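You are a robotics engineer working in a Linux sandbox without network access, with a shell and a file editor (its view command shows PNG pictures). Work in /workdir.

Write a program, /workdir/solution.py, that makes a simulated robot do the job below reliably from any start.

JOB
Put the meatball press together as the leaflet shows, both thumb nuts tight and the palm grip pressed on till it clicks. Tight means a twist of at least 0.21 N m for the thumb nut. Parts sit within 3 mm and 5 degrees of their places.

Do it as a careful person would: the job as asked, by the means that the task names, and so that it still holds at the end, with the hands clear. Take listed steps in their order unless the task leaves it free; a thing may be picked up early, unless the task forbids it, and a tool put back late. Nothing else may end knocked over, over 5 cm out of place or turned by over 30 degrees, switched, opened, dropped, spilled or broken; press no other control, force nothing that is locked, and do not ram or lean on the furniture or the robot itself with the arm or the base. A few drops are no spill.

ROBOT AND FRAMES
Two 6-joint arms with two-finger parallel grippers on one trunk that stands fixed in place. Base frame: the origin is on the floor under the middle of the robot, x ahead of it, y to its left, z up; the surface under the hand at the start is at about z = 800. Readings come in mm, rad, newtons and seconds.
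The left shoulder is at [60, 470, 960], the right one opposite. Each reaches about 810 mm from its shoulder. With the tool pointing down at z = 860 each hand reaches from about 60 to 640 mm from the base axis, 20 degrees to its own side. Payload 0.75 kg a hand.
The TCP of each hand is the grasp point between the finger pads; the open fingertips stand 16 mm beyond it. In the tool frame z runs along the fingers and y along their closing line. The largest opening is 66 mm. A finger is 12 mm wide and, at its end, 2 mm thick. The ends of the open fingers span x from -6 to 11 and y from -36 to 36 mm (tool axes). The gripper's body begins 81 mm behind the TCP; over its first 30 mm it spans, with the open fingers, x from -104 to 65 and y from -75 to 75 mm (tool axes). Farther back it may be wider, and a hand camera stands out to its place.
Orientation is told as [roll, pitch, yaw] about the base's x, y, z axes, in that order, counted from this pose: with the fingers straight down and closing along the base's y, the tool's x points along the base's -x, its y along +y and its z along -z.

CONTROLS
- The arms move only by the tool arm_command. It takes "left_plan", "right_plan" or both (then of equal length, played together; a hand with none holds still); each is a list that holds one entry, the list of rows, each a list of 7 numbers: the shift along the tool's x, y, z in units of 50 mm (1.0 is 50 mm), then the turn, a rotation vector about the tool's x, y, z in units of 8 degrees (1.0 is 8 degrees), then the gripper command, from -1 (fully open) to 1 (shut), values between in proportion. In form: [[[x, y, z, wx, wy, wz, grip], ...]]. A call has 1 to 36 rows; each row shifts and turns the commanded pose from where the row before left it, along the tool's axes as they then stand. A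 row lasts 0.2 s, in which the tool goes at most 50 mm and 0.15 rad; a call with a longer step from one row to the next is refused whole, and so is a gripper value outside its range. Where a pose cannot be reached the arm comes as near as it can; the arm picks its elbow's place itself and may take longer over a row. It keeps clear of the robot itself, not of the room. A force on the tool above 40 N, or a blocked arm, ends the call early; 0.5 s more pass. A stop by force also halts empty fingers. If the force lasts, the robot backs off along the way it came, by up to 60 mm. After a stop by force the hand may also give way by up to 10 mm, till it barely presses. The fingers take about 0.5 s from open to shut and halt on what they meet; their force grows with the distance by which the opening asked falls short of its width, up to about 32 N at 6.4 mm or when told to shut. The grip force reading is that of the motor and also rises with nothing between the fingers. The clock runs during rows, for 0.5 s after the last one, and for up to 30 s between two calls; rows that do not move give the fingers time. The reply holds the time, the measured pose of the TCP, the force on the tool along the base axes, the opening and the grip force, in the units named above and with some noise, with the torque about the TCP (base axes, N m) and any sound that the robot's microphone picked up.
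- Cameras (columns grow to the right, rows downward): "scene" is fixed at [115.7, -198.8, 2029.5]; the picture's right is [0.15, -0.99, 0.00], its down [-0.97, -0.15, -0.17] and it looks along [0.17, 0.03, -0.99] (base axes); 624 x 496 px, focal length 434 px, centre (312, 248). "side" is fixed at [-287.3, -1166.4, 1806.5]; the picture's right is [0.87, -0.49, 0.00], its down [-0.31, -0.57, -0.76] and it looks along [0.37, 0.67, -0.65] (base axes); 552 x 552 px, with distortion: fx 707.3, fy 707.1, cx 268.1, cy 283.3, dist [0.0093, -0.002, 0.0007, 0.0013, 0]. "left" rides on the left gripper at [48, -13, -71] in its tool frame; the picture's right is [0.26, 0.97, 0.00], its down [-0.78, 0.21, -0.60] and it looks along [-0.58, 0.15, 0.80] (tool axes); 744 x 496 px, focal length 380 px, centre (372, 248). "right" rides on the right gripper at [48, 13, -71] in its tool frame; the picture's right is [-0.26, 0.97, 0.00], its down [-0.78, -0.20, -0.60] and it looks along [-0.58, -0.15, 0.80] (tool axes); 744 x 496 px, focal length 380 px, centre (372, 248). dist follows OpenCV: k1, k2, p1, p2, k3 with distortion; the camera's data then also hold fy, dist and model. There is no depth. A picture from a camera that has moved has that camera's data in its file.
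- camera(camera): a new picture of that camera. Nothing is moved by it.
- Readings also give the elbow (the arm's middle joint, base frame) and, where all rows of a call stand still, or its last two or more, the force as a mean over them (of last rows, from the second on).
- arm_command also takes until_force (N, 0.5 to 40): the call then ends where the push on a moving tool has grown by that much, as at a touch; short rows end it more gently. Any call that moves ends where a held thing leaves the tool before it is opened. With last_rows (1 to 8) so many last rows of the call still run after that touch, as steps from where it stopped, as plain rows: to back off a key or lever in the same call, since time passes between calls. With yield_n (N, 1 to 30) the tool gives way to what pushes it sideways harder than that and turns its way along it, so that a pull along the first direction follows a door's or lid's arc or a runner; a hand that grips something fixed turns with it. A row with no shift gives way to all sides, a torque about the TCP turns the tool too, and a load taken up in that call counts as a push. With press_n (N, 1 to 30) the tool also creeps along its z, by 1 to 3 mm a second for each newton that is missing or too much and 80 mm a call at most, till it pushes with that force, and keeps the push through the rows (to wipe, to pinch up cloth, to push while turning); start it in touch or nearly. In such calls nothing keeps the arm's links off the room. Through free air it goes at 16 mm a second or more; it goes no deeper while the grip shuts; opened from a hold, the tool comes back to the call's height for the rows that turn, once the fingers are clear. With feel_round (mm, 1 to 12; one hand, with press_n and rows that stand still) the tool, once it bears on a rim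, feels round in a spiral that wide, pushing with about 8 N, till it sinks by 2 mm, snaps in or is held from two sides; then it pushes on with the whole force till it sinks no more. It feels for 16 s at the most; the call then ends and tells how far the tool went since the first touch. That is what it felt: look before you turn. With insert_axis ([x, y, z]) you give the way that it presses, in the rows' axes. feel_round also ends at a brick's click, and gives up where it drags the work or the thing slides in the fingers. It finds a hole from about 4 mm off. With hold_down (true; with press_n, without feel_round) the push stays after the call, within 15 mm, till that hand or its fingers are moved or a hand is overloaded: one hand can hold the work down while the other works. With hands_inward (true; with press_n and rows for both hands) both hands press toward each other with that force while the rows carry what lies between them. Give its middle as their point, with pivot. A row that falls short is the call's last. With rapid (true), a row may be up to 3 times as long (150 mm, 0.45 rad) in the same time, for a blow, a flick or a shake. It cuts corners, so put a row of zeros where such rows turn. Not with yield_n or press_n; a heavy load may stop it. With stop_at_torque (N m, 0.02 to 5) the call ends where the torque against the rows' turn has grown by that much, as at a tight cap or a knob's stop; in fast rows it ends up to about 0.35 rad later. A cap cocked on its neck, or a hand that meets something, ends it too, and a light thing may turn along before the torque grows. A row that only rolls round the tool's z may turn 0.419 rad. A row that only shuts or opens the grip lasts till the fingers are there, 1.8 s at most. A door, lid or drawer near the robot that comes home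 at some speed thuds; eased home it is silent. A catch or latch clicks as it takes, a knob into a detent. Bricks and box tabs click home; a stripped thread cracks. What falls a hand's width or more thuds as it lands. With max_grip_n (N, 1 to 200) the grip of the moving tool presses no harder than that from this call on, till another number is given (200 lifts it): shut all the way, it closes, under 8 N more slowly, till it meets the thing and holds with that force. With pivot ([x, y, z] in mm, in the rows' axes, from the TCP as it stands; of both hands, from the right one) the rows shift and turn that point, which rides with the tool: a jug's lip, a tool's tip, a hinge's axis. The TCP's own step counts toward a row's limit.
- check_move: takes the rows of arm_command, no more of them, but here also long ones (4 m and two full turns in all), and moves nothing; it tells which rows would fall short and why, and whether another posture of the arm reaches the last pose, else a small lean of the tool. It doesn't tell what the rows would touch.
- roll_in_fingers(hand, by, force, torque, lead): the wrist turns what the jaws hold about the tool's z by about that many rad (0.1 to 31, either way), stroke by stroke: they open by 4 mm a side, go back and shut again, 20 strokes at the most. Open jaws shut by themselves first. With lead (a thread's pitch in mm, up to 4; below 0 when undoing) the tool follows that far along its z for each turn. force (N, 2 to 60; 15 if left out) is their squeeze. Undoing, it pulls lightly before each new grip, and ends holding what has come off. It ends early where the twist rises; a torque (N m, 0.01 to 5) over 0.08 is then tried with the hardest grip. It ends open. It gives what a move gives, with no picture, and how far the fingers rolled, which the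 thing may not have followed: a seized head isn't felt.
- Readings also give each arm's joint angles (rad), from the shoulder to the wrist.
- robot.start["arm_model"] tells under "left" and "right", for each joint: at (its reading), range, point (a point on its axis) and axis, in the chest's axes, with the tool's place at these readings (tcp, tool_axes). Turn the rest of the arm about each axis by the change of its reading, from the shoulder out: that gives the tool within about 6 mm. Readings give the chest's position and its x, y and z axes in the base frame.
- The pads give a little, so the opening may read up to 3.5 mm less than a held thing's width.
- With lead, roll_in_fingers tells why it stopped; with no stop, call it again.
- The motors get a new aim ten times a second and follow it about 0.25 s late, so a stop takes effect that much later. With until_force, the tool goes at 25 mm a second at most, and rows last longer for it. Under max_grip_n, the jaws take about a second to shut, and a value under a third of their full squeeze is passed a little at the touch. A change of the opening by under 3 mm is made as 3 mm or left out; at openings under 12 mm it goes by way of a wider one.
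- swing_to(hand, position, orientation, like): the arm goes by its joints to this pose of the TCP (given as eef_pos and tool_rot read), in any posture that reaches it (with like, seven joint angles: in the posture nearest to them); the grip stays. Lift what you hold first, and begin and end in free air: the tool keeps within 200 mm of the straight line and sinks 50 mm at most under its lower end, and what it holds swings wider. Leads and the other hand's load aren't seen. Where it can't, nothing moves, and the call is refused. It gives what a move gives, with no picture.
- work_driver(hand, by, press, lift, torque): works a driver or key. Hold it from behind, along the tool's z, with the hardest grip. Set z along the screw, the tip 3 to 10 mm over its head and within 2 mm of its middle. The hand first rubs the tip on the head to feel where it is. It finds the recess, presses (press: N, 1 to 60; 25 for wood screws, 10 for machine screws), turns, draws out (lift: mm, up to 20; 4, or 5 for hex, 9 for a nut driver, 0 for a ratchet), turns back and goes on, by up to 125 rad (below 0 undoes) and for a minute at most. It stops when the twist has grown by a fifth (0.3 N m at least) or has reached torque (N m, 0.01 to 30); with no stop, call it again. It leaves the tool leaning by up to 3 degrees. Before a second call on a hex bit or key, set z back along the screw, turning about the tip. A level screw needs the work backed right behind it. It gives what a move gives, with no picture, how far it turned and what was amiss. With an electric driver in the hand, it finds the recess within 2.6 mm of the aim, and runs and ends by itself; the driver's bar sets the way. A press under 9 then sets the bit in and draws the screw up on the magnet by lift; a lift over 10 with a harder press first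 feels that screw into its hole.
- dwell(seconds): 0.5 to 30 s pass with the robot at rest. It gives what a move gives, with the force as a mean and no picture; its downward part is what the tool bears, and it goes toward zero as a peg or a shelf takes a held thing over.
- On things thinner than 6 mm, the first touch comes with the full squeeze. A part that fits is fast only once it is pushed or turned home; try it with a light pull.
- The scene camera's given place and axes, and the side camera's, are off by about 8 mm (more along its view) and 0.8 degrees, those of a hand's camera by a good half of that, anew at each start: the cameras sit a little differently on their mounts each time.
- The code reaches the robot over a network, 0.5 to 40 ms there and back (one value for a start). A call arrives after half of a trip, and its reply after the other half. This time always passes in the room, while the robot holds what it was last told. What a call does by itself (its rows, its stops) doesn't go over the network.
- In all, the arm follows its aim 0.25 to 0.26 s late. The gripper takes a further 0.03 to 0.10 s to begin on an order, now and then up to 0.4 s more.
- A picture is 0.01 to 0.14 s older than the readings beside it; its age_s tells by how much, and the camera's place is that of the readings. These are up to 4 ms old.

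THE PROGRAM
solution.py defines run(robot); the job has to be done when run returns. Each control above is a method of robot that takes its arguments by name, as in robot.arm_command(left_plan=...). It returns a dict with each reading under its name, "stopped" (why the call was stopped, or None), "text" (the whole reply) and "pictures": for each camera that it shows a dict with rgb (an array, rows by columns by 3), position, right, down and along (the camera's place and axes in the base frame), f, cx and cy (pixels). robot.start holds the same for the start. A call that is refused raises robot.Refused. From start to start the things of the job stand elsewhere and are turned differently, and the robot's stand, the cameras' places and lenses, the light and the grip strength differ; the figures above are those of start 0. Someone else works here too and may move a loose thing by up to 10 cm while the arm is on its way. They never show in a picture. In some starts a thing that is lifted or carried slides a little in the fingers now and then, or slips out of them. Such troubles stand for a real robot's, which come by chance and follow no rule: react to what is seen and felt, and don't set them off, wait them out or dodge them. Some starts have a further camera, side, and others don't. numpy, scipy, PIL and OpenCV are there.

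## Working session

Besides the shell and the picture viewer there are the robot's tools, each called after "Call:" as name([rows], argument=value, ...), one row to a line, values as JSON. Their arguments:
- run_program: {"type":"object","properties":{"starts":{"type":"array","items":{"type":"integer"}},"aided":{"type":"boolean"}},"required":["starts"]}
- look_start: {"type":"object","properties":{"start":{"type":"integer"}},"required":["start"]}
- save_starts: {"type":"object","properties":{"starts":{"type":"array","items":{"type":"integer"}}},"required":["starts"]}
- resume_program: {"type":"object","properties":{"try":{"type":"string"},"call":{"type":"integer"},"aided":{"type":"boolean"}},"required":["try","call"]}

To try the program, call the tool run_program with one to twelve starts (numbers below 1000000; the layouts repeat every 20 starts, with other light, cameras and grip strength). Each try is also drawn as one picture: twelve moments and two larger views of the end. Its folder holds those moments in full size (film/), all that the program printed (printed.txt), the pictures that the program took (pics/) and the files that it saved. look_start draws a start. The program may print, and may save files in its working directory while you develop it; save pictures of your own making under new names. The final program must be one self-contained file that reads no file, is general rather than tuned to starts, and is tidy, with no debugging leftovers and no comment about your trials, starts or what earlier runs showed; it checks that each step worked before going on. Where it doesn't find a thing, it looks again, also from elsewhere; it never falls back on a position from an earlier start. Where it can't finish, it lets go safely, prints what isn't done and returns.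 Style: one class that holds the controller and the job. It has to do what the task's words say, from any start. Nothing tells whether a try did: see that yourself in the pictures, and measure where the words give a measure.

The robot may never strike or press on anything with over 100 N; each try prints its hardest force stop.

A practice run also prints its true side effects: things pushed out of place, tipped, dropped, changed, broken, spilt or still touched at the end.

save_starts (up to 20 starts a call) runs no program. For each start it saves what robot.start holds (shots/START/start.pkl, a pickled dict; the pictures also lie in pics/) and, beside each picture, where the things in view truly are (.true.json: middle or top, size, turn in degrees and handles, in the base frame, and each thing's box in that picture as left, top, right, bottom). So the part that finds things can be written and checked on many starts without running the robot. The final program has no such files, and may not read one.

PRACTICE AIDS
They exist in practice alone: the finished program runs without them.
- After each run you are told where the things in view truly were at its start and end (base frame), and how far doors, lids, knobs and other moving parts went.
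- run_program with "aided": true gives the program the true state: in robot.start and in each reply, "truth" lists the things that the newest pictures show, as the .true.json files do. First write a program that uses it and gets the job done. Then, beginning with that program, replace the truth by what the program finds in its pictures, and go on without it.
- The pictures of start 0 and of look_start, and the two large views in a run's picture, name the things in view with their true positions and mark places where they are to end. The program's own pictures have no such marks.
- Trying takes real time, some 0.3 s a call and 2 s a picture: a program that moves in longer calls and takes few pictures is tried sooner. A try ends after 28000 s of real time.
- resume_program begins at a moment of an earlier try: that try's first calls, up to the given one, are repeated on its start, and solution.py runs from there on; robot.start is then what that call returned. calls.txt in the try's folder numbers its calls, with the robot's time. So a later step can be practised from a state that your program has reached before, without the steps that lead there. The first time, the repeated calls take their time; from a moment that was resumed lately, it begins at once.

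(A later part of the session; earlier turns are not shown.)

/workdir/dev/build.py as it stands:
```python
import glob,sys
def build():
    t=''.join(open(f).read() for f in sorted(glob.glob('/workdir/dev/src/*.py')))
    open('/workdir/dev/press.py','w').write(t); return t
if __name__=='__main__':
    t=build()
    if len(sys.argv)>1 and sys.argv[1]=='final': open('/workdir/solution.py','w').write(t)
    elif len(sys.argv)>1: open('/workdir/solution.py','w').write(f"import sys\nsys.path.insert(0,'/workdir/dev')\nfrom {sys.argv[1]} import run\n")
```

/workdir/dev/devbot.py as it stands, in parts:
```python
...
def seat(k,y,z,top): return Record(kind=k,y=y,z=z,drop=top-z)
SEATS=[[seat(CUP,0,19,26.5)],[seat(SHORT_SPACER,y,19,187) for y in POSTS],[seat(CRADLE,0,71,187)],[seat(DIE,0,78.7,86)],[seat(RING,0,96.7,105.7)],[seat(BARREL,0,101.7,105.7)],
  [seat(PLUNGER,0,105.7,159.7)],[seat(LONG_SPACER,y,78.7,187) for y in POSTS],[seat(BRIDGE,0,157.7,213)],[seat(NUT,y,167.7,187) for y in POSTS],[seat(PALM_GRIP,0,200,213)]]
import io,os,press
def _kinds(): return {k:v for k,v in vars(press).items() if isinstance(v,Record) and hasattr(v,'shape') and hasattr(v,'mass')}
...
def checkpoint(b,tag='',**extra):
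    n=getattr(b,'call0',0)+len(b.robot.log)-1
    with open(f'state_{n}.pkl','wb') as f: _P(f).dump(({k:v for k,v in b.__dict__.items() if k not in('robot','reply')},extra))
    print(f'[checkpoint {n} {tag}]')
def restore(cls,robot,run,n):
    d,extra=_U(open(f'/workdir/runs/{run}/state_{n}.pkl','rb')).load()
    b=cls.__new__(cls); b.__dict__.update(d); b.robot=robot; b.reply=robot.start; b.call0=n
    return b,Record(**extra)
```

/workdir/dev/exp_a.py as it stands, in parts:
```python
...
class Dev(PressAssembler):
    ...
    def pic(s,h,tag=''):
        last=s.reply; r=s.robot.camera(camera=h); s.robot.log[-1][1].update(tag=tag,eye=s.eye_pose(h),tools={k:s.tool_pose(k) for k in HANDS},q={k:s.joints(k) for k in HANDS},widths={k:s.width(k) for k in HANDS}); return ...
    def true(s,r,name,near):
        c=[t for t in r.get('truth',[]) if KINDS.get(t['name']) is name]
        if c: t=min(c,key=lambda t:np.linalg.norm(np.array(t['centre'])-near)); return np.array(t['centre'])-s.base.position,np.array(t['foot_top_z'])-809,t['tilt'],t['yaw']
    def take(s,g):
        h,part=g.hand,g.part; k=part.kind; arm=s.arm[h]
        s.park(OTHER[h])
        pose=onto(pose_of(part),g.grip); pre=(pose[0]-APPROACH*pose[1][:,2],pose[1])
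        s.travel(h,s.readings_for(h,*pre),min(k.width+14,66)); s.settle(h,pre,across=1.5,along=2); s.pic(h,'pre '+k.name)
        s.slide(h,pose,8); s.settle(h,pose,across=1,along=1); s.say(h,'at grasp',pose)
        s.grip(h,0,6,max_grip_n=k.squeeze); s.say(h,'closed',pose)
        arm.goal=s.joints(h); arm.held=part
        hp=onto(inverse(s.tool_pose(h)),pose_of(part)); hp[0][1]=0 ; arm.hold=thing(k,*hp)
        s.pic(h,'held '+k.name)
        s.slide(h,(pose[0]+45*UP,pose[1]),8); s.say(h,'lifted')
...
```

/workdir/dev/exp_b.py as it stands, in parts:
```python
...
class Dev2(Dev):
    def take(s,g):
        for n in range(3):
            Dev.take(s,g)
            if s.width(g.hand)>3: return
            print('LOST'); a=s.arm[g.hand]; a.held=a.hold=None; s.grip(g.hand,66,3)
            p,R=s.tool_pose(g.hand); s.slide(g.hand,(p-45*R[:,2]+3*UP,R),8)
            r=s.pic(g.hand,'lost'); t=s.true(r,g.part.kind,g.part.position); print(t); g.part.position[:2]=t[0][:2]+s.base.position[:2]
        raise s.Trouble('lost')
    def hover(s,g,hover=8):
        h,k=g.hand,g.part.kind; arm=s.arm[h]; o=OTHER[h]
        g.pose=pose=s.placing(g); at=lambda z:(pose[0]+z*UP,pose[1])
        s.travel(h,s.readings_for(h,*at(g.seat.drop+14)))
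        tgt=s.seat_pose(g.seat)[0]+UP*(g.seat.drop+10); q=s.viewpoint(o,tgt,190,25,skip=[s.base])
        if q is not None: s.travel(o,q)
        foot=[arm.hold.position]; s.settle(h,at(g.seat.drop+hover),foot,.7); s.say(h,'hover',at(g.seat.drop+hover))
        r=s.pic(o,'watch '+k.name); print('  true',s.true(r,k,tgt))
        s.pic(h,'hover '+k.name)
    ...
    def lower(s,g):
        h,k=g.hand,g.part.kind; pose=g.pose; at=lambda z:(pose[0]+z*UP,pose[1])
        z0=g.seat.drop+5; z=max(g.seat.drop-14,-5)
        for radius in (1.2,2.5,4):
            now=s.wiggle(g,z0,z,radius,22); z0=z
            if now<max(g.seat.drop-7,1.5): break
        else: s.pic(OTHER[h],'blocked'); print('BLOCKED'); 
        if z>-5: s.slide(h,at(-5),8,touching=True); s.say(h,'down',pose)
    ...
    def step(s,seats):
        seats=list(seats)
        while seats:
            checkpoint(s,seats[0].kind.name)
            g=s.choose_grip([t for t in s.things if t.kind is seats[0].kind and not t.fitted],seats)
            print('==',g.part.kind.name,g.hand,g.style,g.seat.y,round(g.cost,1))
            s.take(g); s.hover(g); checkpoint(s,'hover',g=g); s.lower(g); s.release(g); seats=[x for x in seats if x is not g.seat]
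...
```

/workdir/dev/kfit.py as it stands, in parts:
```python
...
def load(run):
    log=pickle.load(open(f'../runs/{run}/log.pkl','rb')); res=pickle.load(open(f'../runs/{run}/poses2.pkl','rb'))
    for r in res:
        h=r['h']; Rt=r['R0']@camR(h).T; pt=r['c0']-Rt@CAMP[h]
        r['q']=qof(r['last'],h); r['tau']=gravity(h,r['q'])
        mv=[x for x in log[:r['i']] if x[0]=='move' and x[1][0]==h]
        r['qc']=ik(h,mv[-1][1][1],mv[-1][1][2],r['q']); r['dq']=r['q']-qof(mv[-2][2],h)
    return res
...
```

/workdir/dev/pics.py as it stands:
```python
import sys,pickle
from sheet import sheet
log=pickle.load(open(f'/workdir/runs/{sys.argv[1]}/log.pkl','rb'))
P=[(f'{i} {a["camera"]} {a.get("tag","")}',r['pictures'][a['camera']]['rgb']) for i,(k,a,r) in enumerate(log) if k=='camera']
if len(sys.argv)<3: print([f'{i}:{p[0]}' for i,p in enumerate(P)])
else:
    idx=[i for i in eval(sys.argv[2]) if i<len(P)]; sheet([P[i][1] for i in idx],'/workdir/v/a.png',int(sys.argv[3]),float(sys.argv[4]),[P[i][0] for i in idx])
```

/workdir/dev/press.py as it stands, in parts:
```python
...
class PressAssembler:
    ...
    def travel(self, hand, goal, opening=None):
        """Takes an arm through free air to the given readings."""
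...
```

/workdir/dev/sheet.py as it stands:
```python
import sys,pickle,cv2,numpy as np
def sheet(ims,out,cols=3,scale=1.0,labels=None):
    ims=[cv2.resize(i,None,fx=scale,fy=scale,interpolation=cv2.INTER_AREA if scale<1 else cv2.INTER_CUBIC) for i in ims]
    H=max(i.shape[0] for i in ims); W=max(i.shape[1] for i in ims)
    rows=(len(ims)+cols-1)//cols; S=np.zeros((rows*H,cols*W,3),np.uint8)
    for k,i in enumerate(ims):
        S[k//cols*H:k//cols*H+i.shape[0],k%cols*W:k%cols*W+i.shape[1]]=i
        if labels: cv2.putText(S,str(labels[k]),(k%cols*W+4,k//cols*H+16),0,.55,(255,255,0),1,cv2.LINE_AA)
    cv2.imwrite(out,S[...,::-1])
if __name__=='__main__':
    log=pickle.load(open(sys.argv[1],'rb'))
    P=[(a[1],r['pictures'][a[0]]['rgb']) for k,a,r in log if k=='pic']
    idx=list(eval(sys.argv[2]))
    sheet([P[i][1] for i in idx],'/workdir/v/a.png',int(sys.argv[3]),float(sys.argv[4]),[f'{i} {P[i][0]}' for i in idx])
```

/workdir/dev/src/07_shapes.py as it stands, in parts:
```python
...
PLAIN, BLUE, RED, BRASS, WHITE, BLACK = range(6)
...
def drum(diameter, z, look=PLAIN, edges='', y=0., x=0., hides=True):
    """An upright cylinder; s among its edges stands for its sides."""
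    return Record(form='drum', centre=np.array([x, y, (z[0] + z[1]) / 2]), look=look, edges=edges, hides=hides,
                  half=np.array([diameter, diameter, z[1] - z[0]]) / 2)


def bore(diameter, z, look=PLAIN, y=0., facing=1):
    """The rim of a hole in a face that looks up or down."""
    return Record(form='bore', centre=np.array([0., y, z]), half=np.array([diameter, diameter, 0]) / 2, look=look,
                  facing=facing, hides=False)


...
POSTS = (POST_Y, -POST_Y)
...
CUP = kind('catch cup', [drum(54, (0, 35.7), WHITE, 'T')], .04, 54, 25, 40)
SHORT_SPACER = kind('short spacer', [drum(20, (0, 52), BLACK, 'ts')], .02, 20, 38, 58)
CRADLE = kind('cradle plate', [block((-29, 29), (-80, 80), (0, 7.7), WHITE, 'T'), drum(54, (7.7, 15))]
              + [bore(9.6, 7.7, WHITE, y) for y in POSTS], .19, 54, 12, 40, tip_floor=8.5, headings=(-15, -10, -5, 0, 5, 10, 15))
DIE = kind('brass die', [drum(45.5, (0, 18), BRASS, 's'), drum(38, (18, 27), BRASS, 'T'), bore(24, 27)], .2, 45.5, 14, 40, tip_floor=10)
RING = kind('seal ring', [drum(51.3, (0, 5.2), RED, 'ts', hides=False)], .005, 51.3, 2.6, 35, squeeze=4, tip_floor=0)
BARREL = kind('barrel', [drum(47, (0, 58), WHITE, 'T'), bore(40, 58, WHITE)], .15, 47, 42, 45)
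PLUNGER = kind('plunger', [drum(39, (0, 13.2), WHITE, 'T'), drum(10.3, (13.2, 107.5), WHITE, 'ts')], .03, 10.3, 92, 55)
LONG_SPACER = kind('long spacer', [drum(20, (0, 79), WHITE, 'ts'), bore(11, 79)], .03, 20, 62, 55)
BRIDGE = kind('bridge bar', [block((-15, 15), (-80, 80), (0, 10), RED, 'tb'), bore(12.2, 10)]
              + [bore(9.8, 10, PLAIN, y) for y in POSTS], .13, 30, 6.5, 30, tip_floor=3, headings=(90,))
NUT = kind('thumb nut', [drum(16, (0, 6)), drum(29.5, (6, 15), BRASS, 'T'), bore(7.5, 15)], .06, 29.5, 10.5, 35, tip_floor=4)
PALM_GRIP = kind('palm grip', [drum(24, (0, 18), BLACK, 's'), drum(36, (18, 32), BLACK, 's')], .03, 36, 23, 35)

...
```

View /workdir/v/a.png

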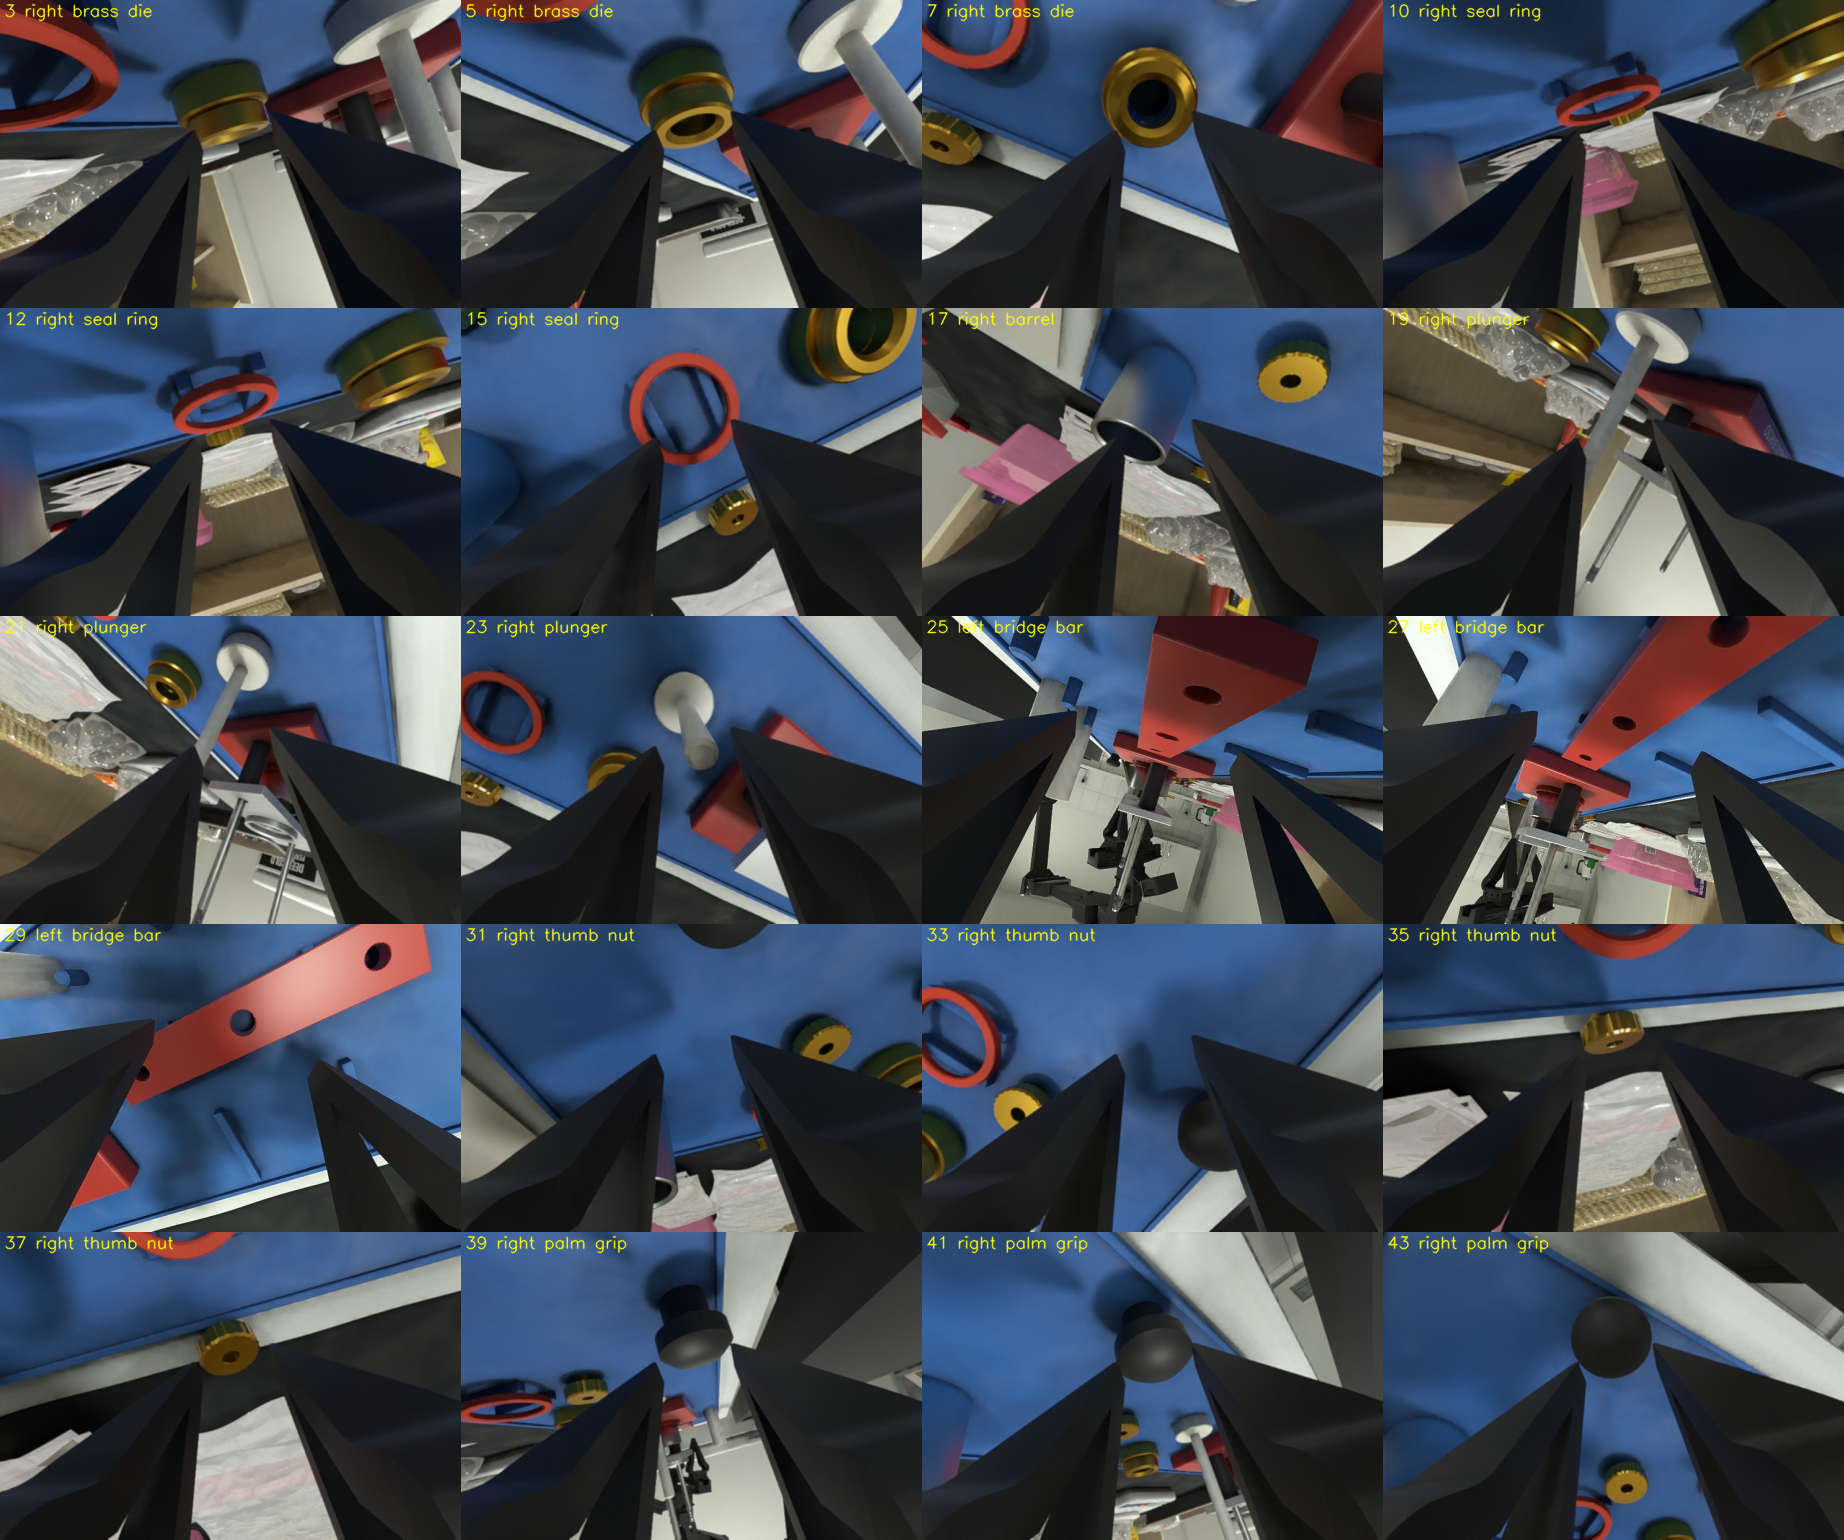

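```bash
cd /workdir/dev; cat > prof.py <<'E'
import sys,pickle,cv2,numpy as np
from sheet import sheet
log=pickle.load(open(f'/workdir/runs/{sys.argv[1]}/log.pkl','rb'))
out=[];lab=[]
for it in eval(sys.argv[2]):
    i=it if isinstance(it,int) else it[0]
    k,a,r=log[i]; pic=r['pictures'][a['camera']]; c,R=a['eye']; at=a['at'] if isinstance(it,int) else np.array(it[1],float)
    d=at-c; el=np.degrees(np.arctan2(-d[2]-10,np.hypot(*d[:2]))); d[2]=0; d/=np.linalg.norm(d); rt=np.array([d[1],-d[0],0])
    S=9; X,Z=np.meshgrid((np.arange(70*S)+.5)/S-35,50-(np.arange(65*S)+.5)/S)
    P=(at+X[...,None]*rt+Z[...,None]*[0,0,1]-c)@R; u=(P[...,:2]/P[...,2:]*pic['f']+[pic['cx']-.5,pic['cy']-.5]).astype(np.float32)
    im=cv2.remap((255*(pic['rgb']/255.)**.6).astype(np.uint8),u,None,cv2.INTER_CUBIC)
    for x in range(-30,31,5):
        for z in range(-10,50,5): cv2.circle(im,((x+35)*S,(50-z)*S),2 if x and z else 3,(255,0,255) if x%10 or z%10 else (0,255,255),-1)
    out.append(im); lab.append(f'{i} el {el:.0f}')
sheet(out,'/workdir/v/a.png',3,1,lab)
E
python3 prof.py 012_start8 "[3,10,39,(39,(349,-209,809)),35,(23,(326,-131,900))]"
```

```text
(no output)
```

View /workdir/v/a.png

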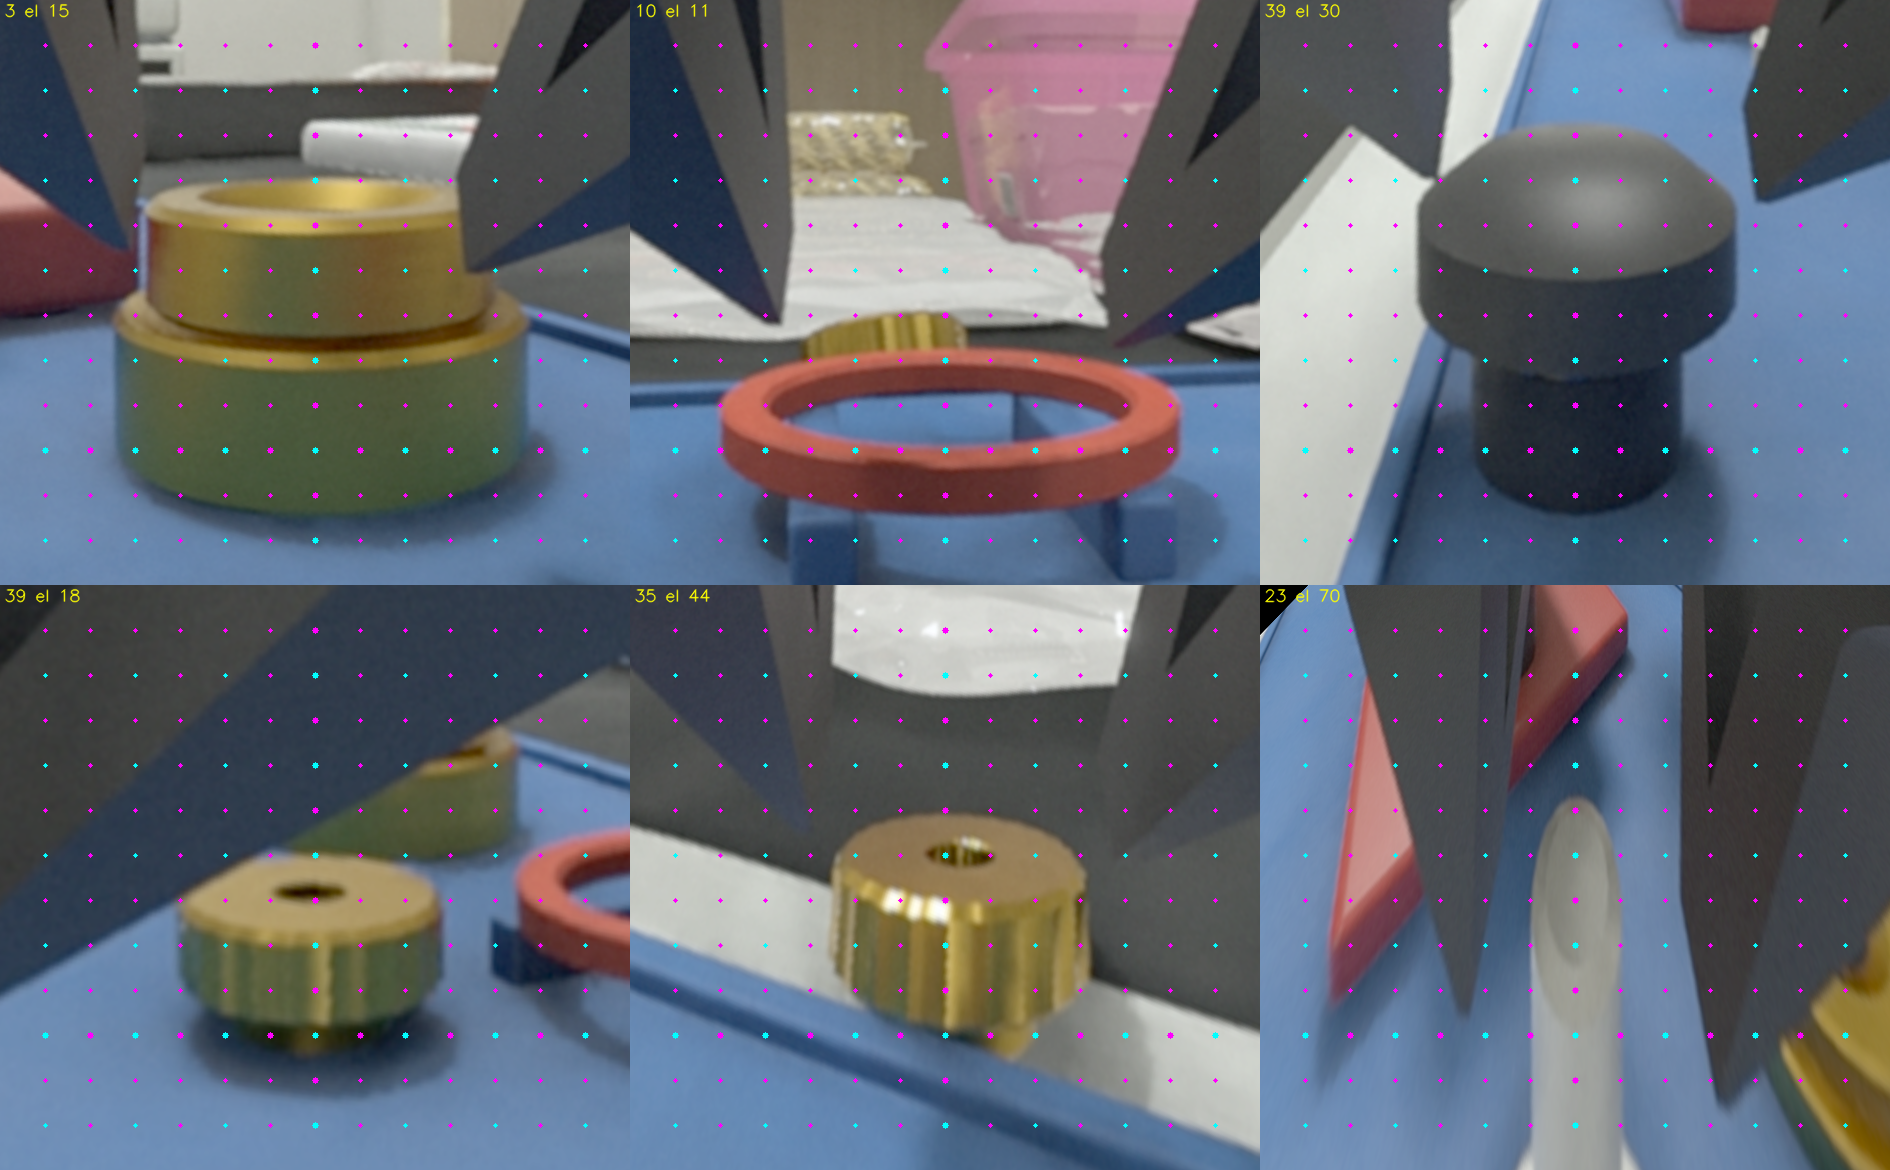

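```bash
cd /workdir/dev; python3 - <<'E'
import re
p='src/07_shapes.py'; t=open(p).read()
t=t.replace("[drum(45.5, (0, 18), BRASS, 's'), drum(38, (18, 27), BRASS, 'T'), bore(24, 27)], .2, 45.5, 14, 40, tip_floor=10)","[drum(45.5, (0, 15), BRASS, 's'), drum(38, (15, 27), BRASS, 'T'), bore(24, 27)], .2, 38, 21.5, 40, tip_floor=16)")
t=t.replace("[drum(24, (0, 18), BLACK, 's'), drum(36, (18, 32), BLACK, 's')], .03, 36, 23, 35)","[drum(23, (0, 17), BLACK, 's'), drum(35.5, (17, 26), BLACK, 's'), drum(24, (26, 32))], .03, 35.5, 21.5, 35)")
open(p,'w').write(t)
p='devbot.py'; t=open(p).read()
a=t.index('SEATS=['); b=t.index('import io')
t=t[:a]+'''SEATS=[[seat(CUP,0,20,26.5)],[seat(SHORT_SPACER,y,20,187) for y in POSTS],[seat(CRADLE,0,72,187)],[seat(DIE,0,80,87)],[seat(RING,0,95,107)],[seat(BARREL,0,100,107)],
  [seat(PLUNGER,0,107,158)],[seat(LONG_SPACER,y,80,187) for y in POSTS],[seat(BRIDGE,0,159,214.5)],[seat(NUT,y,169,187) for y in POSTS],[seat(PALM_GRIP,0,200,214.5)]]
'''+t[b:]
open(p,'w').write(t)
t=open('exp_b.py').read()
t=t.replace("""    def take(s,g):
        for n in range(3):""","""    def take(s,g):
        for n in range(3):""").replace("if now<max(g.seat.drop-7,1.5): break","if now<max(g.seat.drop-7,2.5): break")
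open('exp_b.py','w').write(t)
t=open('exp_a.py').read()
t=t.replace("s.pic(h,'pre '+k.name)\n","r=s.pic(h,'pre '+k.name)\n        tt=s.true(r,k,part.position)\n        if tt and np.linalg.norm(tt[0][:2]+s.base.position[:2]-part.position[:2])>6: print('MOVED',tt); part.position[:2]=tt[0][:2]+s.base.position[:2]; return Dev.take(s,g)\n")
t=t.replace("if q is not None: s.travel(o,q)","if q is not None: s.travel(o,q,66)")
open('exp_a.py','w').write(t)
E
sed -i 's/s.travel(o,q)$/s.travel(o,q,66)/' exp_b.py
cat > exp_c.py <<'E'
from exp_b import *
@guarded
def run(robot):
    b,_=restore(Dev2,robot,'011_start8',104)
    for t in b.things:
        if t.kind is CRADLE: t.position[2]=809+72
    for seats in SEATS[3:9]: b.step(seats)
    checkpoint(b,'end')
E
python3 build.py exp_c
```

```text
(no output)
```

Call:
resume_program(try="011_start8", call=104, aided=true)

```text
start 8: the program ran to its end; ended at 578 s after 165 calls; force stops 0; side effects: none; picture: runs/013_start8/film.png
truly, at the start (base frame, mm): catch cup middle [398.0, 358.0, 827.0], turned -90.0 degrees; cradle plate middle [410.0, 217.0, 824.0], turned -90.0 degrees; brass die middle [398.0, -138.0, 822.0], turned -90.0 degrees; seal ring middle [398.0, -223.0, 819.0], turned -90.0 degrees; press barrel middle [380.0, -330.0, 838.0], turned -73.0 degrees; press plunger middle [326.0, -131.0, 863.0], turned -149.0 degrees; bridge bar middle [334.0, 217.0, 822.0], turned -90.0 degrees; short spacer middle [267.0, -10.0, 835.0], turned -118.0 degrees; long spacer middle [258.0, 179.0, 848.0], turned -22.0 degrees; short spacer middle [292.0, 368.0, 835.0], turned 88.0 degrees; long spacer middle [267.0, 131.0, 848.0], turned 136.0 degrees; thumb nut middle [318.0, -285.0, 816.0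], turned -173.0 degrees; thumb nut middle [465.0, -222.0, 810.0], turned 168.0 degrees; palm grip middle [264.0, -267.0, 825.0], turned 174.0 degrees; press base middle [348.0, 12.0, 902.0], turned -90.0 degrees; draining board middle [348.0, 12.0, 812.0], turned -90.0 degrees
truly, at the end (base frame, mm): catch cup middle [349.0, 11.0, 847.0], turned 26.0 degrees; cradle plate middle [348.0, 12.0, 888.0], turned -90.0 degrees; brass die middle [223.0, 16.0, 813.0], turned 8.0 degrees; seal ring middle [399.0, -223.0, 819.0], turned -85.0 degrees; press barrel middle [348.0, 11.0, 918.0], turned 8.0 degrees; press plunger middle [349.0, 11.0, 943.0], turned 171.0 degrees; bridge bar middle [349.0, 11.0, 973.0], turned -90.0 degrees; long spacer middle [348.0, 75.0, 928.0], turned -56.0 degrees; short spacer middle [348.0, -50.0, 855.0], turned -153.0 degrees; long spacer middle [348.0, -50.0, 928.0], turned 111.0 degrees; thumb nut middle [318.0, -285.0, 816.0], turned -173.0 degrees; thumb nut middle [465.0, -222.0, 810.0], turned 168.0 degrees; palm grip middle [264.0, -267.0, 825.0], turned 174.0 degrees; press base middle [348.0, 12.0, 902.0], turned -90.0 degrees; draining board middle [348.0, 12.0, 812.0], turned -90.0 degrees; light key middle [592.0, 22.0, 828.0], slid to -0.0 (shut 0.0, open 1.0)
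truly, parts that move: light key slides from 0 (shut) to 1 (open) mm: -0 at the start, -0 to -0 on the way, -0 at the end; tare key slides from 0 (shut) to 1 (open) mm: -0 at the start, -0 to -0 on the way, -0 at the end; power key slides from 0 (shut) to 1 (open) mm: -0 at the start, -0 to -0 on the way, -0 at the end
 [0.1, -1.2, -1.5] M [0.07, -0.08, 0.17] w 28.6 0.1
  true (array([  0.00, -62.00, 119.00]), array([  80.00,  159.00]), 0, 111.0) [([348.0, 12.0, 902.0], -90.0)]
[checkpoint 220 long spacer]
== long spacer right [ 40.00  50.00   0.00] 62.0 4.0
#122 502.3 at grasp err [ 0.52  0.24 -0.61] [-2.57  2.60 -2.50] F [-1.1, -13.8, 1.7] M [0.04, -0.04, 0.07] w 33.5 0.1
#123 504.3 closed err [ 0.55  0.45 -0.47] [-0.78  3.57 -4.01] F [0.3, -8.7, 1.4] M [0.04, -0.1, 0.09] w 17.8 30.2
#125 506.2 lifted  F [-1.0, 0.9, -7.1] M [0.15, -0.06, 0.18] w 17.6 29.4
place cost 2.5505087086564204 heading 9.85150889090795
#135 522.7 hover err [ 0.35 -0.13  0.79] [ 0.57  2.58  1.55] F [-3.2, -15.2, -4.4] M [0.01, 0.1, 0.04] w 17.6 30.2
  true (array([   1.00,   62.00,  235.00]), array([ 196.00,  275.00]), 0, -55.0)
[checkpoint 241 hover]
#138 527.7 wiggled 1.2 to 93 err [-0.70 -0.50  0.54] [ 2.95 -1.49 -5.34] F [-1.5, -9.2, -2.7] M [0.13, -0.03, 0.12] w 17.6 29.4
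#139 531.1 down err [ 0.16  0.54 -0.15] [ -1.37 -10.96   2.14] F [-0.4, 0.8, 6.3] M [-0.27, 0.24, -0.16] w 17.8 30.4
foot at [  0.90  62.45  79.87]
#141 533.4 open err [ 0.48  0.93  3.54] [  3.34 -14.09  -2.44] F [-0.7, -3.2, -4.1] M [0.15, 0.1, 0.08] w 28.6 0.1
  true (array([   0.00,   63.00,  119.00]), array([  80.00,  159.00]), 0, -56.0) [([348.0, 12.0, 902.0], -90.0)]
[checkpoint 247 bridge bar]
== bridge bar left [ 270.00   30.00    0.00] 0 4.4
#149 549.6 at grasp err [ 0.24 -0.29  0.02] [ 0.57  2.05  0.60] F [-6.1, 3.1, 1.6] M [-0.04, -0.08, 0.15] w 44.0 0.1
#150 551.6 closed err [ 0.64 -0.54  0.11] [-3.46  2.83  1.09] F [-6.8, 2.2, 2.1] M [0.19, -0.27, 0.08] w 29.7 30.2
#152 553.6 lifted  F [0.7, -0.8, -8.9] M [-0.06, -0.21, 0.15] w 29.7 29.2
place cost 2.771260676146082 heading -90.2160490119192
#157 566.3 hover err [-0.35 -0.24 -0.13] [ 0.74 -0.05 -2.76] F [-8.8, 9.2, -5.7] M [-0.22, -0.23, 0.12] w 29.7 30.0
  true (array([  0.00,  -1.00, 227.00]), array([ 222.00,  232.00]), 0, -90.0)
[checkpoint 263 hover]
#160 571.3 wiggled 1.2 to 42 err [ 1.38 -0.20  0.85] [-3.70  2.17  5.27] F [4.9, -7.3, 0.8] M [-0.1, 0.0, 0.06] w 29.7 30.0
#161 573.2 down err [ 0.67 -0.52 -0.03] [-13.37   0.67   2.03] F [0.8, 0.4, 9.0] M [0.33, 0.08, -0.11] w 29.7 30.2
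foot at [  0.66  -0.81 158.97]
#163 576.4 open err [ 0.64 -0.15  0.16] [-16.37   3.18   0.98] F [1.7, -1.3, 0.4] M [0.11, 0.19, -0.06] w 39.7 0.1
  true (array([  1.00,  -1.00, 164.00]), array([ 159.00,  169.00]), 0, -90.0) [([348.0, 12.0, 902.0], -90.0)]
[checkpoint 269 end]
```

```bash
cd /workdir/dev; cat ../runs/013_start8/printed.txt; python3 pics.py 013_start8
```

```text
[checkpoint 104 brass die]
== brass die right [ 130.00   40.00    0.00] 0 3.2
#8 253.7 at grasp err [ 0.71  0.27 -0.27] [-0.38 -0.70 -0.75] F [-0.2, -0.6, -4.6] M [0.04, 0.18, 0.12] w 51.6 0.1
#9 255.6 closed err [ 1.43  2.18  2.65] [  5.33 -11.46   4.32] F [-1.4, -0.1, -4.2] M [0.05, -0.19, -0.13] w 38.6 30.0
#11 257.6 lifted  F [1.4, 0.8, -8.3] M [0.13, -0.1, -0.15] w 38.6 30.3
place cost 1.3978115242886449 heading -0.5897081691411544
#22 285.8 hover err [-0.15 -0.43 -0.32] [-3.46 -0.83  4.52] F [0.5, 3.2, 0.3] M [-0.15, -0.05, -0.11] w 38.6 30.3
  true (array([ -2.00,   0.00, 109.00]), array([  95.00,  123.00]), 1, 142.0)
[checkpoint 128 hover]
#25 290.8 wiggled 1.2 to -5 err [ 1.06  0.07  3.94] [ 5.96 -5.02 -1.11] F [-1.4, -4.8, 0.1] M [0.19, -0.12, 0.18] w 38.6 29.9
foot at [  1.24   0.28  78.95]
#27 292.9 open err [ 2.11 -0.39  0.60] [  8.78 -11.97  -8.13] F [1.7, 4.6, -4.8] M [0.1, 0.04, 0.05] w 46.7 0.1
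  true (array([-1.00,  1.00, 93.00]), array([  80.00,  107.00]), 0, 142.0) [([348.0, 12.0, 902.0], -90.0)]
[checkpoint 133 seal ring]
== seal ring right [-30.00  35.00   0.00] 0 4.0
#38 313.3 at grasp err [ 0.21  0.28 -0.13] [ 1.54 -0.40 -1.93] F [5.2, 5.6, -4.1] M [-0.13, 0.1, -0.12] w 65.6 0.0
#39 316.4 closed err [ 0.52 -0.31  0.28] [-1.81  0.14  6.22] F [2.5, 1.3, -0.2] M [0.16, -0.01, 0.15] w 43.5 3.0
  #41 STOPPED stopped in row 5 (right hand): the held thing left the tool; the commanded pose is now the measured one
  #41 TEXT ['stopped in row 5 (right hand): the held thing left the tool; the commanded pose is now the measured one']
#41 318.4 lifted  F [-1.1, -2.3, -0.8] M [0.15, -0.02, 0.11] w 25.7 0.1
place cost 1.997934955942931 heading 0.22192197669907485
#44 335.9 hover err [-0.06 -0.42  1.08] [-4.72 -0.99  6.61] F [-1.5, -2.0, 1.7] M [0.09, 0.0, 0.09] w 0.0 10.9
  true (array([  51.00, -236.00,   10.00]), array([  8.00,  13.00]), 0, -85.0)
[checkpoint 150 hover]
#47 340.9 wiggled 1.2 to -2 err [-0.54 -0.15  2.93] [-2.20  1.22 -6.82] F [-1.5, -5.3, -0.2] M [0.11, -0.06, 0.15] w 0.0 10.1
#48 341.9 down err [ 0.06  1.04  0.73] [ 2.84 -9.10 -2.98] F [0.5, 4.5, 7.7] M [-0.14, 0.08, -0.12] w 0.0 10.5
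foot at [  0.23   1.09  95.74]
#50 348.9 open err [ 0.61  1.55  8.97] [  9.21 -12.72 -10.02] F [0.8, 1.2, -2.3] M [-0.03, -0.05, 0.06] w 17.8 0.0
  true (array([  51.00, -236.00,   10.00]), array([  8.00,  13.00]), 0, -85.0) [([348.0, 12.0, 902.0], -90.0)]
[checkpoint 156 barrel]
== barrel right [-80.00  45.00   0.00] 0 3.1
MOVED (array([  60.00, -330.00,   29.00]), array([  0.00,  58.00]), 0, -73.0)
#59 367.2 at grasp err [ 0.90  0.15  0.87] [-2.14  3.78  4.92] F [0.5, 1.3, 3.4] M [-0.09, 0.17, -0.11] w 60.5 0.2
#60 369.2 closed err [ 0.87 -0.03  0.40] [-1.06  4.01  5.64] F [0.9, 2.4, 6.3] M [-0.05, 0.13, -0.17] w 46.2 29.8
#62 371.1 lifted  F [1.2, -0.5, -7.3] M [0.14, -0.1, 0.1] w 46.2 30.7
place cost 1.386052338797384 heading 0.08644680822834926
#68 387.9 hover err [-0.47 -0.15 -0.69] [-0.28 -5.87 -1.12] F [2.9, 10.0, -1.4] M [0.04, 0.14, 0.0] w 46.2 30.0
  true (array([   0.00,    0.00,  144.00]), array([ 114.00,  173.00]), 0, 6.0)
[checkpoint 174 hover]
#71 392.9 wiggled 1.2 to -5 err [-0.08  0.49  3.07] [-4.02  0.02 -0.53] F [0.2, 0.6, -0.6] M [-0.03, -0.03, 0.0] w 46.2 30.2
foot at [-0.08  0.29 98.07]
#73 395.2 open err [-0.02  0.71 -0.47] [-5.86  1.17  0.53] F [0.3, 3.1, -1.8] M [-0.13, 0.05, -0.17] w 56.2 0.1
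  true (array([   0.00,    0.00,  109.00]), array([  80.00,  138.00]), 0, 8.0) [([348.0, 12.0, 902.0], -90.0)]
[checkpoint 179 plunger]
== plunger left [-40.00  50.00   0.00] 0 2.8
#81 413.9 at grasp err [ 0.27 -0.20 -0.53] [-1.75  1.24  2.55] F [-3.9, 10.1, 2.2] M [0.18, -0.09, 0.12] w 24.6 0.0
#82 415.8 closed err [ 0.21 -1.66 -0.03] [-8.54  1.85 -3.00] F [-1.4, 0.8, 2.1] M [0.15, 0.08, 0.23] w 8.4 29.9
#84 417.8 lifted  F [1.1, -2.1, -6.7] M [-0.22, -0.09, -0.18] w 8.4 29.9
place cost 1.2555116102486372 heading -80.54132273727139
#88 431.0 hover err [ 0.32 -0.07 -1.36] [ 1.43  8.27 -1.24] F [-6.0, 6.4, -3.7] M [-0.24, -0.14, 0.2] w 8.4 29.9
  true (array([  1.00,  -1.00, 219.00]), array([ 164.00,  273.00]), 1, 171.0)
[checkpoint 194 hover]
#91 436.0 wiggled 1.2 to 37 err [-0.88 -0.97  1.93] [-1.58 -6.28 -6.42] F [5.1, -6.6, -1.0] M [0.07, -0.05, -0.07] w 8.4 30.1
#92 437.9 down err [ 0.43 -0.63 -2.68] [ -1.74 -10.27   2.99] F [0.5, 0.8, 3.6] M [0.23, 0.16, -0.21] w 8.4 30.2
foot at [  1.45  -0.80 104.33]
#94 440.6 open err [ 0.34 -0.27 -2.70] [ 1.60 -8.70  2.78] F [-2.6, 2.5, -1.8] M [-0.1, -0.1, 0.25] w 19.4 0.1
  true (array([  1.00,  -1.00, 134.00]), array([  80.00,  188.00]), 0, 171.0) [([348.0, 12.0, 902.0], -90.0)]
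[checkpoint 200 long spacer]
== long spacer right [ 30.00  50.00   0.00] -62.0 4.0
#100 458.4 at grasp err [ 0.50  0.40  0.75] [ 1.32  1.06  0.01] F [-2.2, -12.1, 2.2] M [-0.13, -0.08, -0.14] w 34.0 0.1
#101 460.4 closed err [ 1.21  1.37  0.40] [ 2.97 -3.79  0.30] F [-0.4, -11.7, 2.0] M [0.1, 0.14, 0.12] w 17.8 29.7
#103 462.4 lifted  F [-0.1, 1.1, -6.2] M [0.14, -0.08, 0.15] w 17.8 29.8
place cost 2.3307082309420286 heading 0.04973780952404934
#108 474.7 hover err [ 0.29  0.18  0.66] [ 0.22 -3.57 -0.00] F [2.3, 6.8, 1.0] M [0.08, 0.15, 0.0] w 17.8 29.5
  true (array([  2.00, -61.00, 235.00]), array([ 195.00,  274.00]), 0, 109.0)
[checkpoint 214 hover]
#111 479.7 wiggled 1.2 to 93 err [ 0.07  1.12 -0.24] [-6.17  0.11  7.94] F [-0.4, -3.4, 0.2] M [0.15, 0.07, 0.12] w 17.8 30.6
#112 483.0 down err [-0.88  0.57 -0.06] [-1.67 -9.61  2.00] F [-4.0, -2.1, 9.2] M [-0.13, 0.21, -0.22] w 17.6 30.0
foot at [ -0.22 -61.54  79.95]
#114 485.9 open err [-1.27  0.21  0.04] [-5.71 -8.88  1.83] F [0.1, -1.2, -1.5] M [0.07, -0.08, 0.17] w 28.6 0.1
  true (array([  0.00, -62.00, 119.00]), array([  80.00,  159.00]), 0, 111.0) [([348.0, 12.0, 902.0], -90.0)]
[checkpoint 220 long spacer]
== long spacer right [ 40.00  50.00   0.00] 62.0 4.0
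#122 502.3 at grasp err [ 0.52  0.24 -0.61] [-2.57  2.60 -2.50] F [-1.1, -13.8, 1.7] M [0.04, -0.04, 0.07] w 33.5 0.1
#123 504.3 closed err [ 0.55  0.45 -0.47] [-0.78  3.57 -4.01] F [0.3, -8.7, 1.4] M [0.04, -0.1, 0.09] w 17.8 30.2
#125 506.2 lifted  F [-1.0, 0.9, -7.1] M [0.15, -0.06, 0.18] w 17.6 29.4
place cost 2.5505087086564204 heading 9.85150889090795
#135 522.7 hover err [ 0.35 -0.13  0.79] [ 0.57  2.58  1.55] F [-3.2, -15.2, -4.4] M [0.01, 0.1, 0.04] w 17.6 30.2
  true (array([   1.00,   62.00,  235.00]), array([ 196.00,  275.00]), 0, -55.0)
[checkpoint 241 hover]
#138 527.7 wiggled 1.2 to 93 err [-0.70 -0.50  0.54] [ 2.95 -1.49 -5.34] F [-1.5, -9.2, -2.7] M [0.13, -0.03, 0.12] w 17.6 29.4
#139 531.1 down err [ 0.16  0.54 -0.15] [ -1.37 -10.96   2.14] F [-0.4, 0.8, 6.3] M [-0.27, 0.24, -0.16] w 17.8 30.4
foot at [  0.90  62.45  79.87]
#141 533.4 open err [ 0.48  0.93  3.54] [  3.34 -14.09  -2.44] F [-0.7, -3.2, -4.1] M [0.15, 0.1, 0.08] w 28.6 0.1
  true (array([   0.00,   63.00,  119.00]), array([  80.00,  159.00]), 0, -56.0) [([348.0, 12.0, 902.0], -90.0)]
[checkpoint 247 bridge bar]
== bridge bar left [ 270.00   30.00    0.00] 0 4.4
#149 549.6 at grasp err [ 0.24 -0.29  0.02] [ 0.57  2.05  0.60] F [-6.1, 3.1, 1.6] M [-0.04, -0.08, 0.15] w 44.0 0.1
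#150 551.6 closed err [ 0.64 -0.54  0.11] [-3.46  2.83  1.09] F [-6.8, 2.2, 2.1] M [0.19, -0.27, 0.08] w 29.7 30.2
#152 553.6 lifted  F [0.7, -0.8, -8.9] M [-0.06, -0.21, 0.15] w 29.7 29.2
place cost 2.771260676146082 heading -90.2160490119192
#157 566.3 hover err [-0.35 -0.24 -0.13] [ 0.74 -0.05 -2.76] F [-8.8, 9.2, -5.7] M [-0.22, -0.23, 0.12] w 29.7 30.0
  true (array([  0.00,  -1.00, 227.00]), array([ 222.00,  232.00]), 0, -90.0)
[checkpoint 263 hover]
#160 571.3 wiggled 1.2 to 42 err [ 1.38 -0.20  0.85] [-3.70  2.17  5.27] F [4.9, -7.3, 0.8] M [-0.1, 0.0, 0.06] w 29.7 30.0
#161 573.2 down err [ 0.67 -0.52 -0.03] [-13.37   0.67   2.03] F [0.8, 0.4, 9.0] M [0.33, 0.08, -0.11] w 29.7 30.2
foot at [  0.66  -0.81 158.97]
#163 576.4 open err [ 0.64 -0.15  0.16] [-16.37   3.18   0.98] F [1.7, -1.3, 0.4] M [0.11, 0.19, -0.06] w 39.7 0.1
  true (array([  1.00,  -1.00, 164.00]), array([ 159.00,  169.00]), 0, -90.0) [([348.0, 12.0, 902.0], -90.0)]
[checkpoint 269 end]
['0:4 right pre brass die', '1:10 right held brass die', '2:23 left watch brass die', '3:24 right hover brass die', '4:29 left done brass die', '5:33 right pre seal ring', '6:40 right held seal ring', '7:45 left watch seal ring', '8:46 right hover seal ring', '9:52 left done seal ring', '10:56 right pre barrel', '11:58 right pre barrel', '12:61 right held barrel', '13:69 left watch barrel', '14:70 right hover barrel', '15:75 left done barrel', '16:79 left pre plunger', '17:83 left held plunger', '18:89 right watch plunger', '19:90 left hover plunger', '20:96 right done plunger', '21:99 right pre long spacer', '22:102 right held long spacer', '23:109 left watch long spacer', '24:110 right hover long spacer', '25:116 left done long spacer', '26:120 right pre long spacer', '27:124 right held long spacer', '28:136 left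 watch long spacer', '29:137 right hover long spacer', '30:143 left done long spacer', '31:147 left pre bridge bar', '32:151 left held bridge bar', '33:158 right watch bridge bar', '34:159 left hover bridge bar', '35:165 right done bridge bar']
```

```bash
cd /workdir/dev; python3 pics.py 013_start8 '[1,3,4,5,6,9,14,19,24,31,32,34]' 3 0.8
```

```text
(no output)
```

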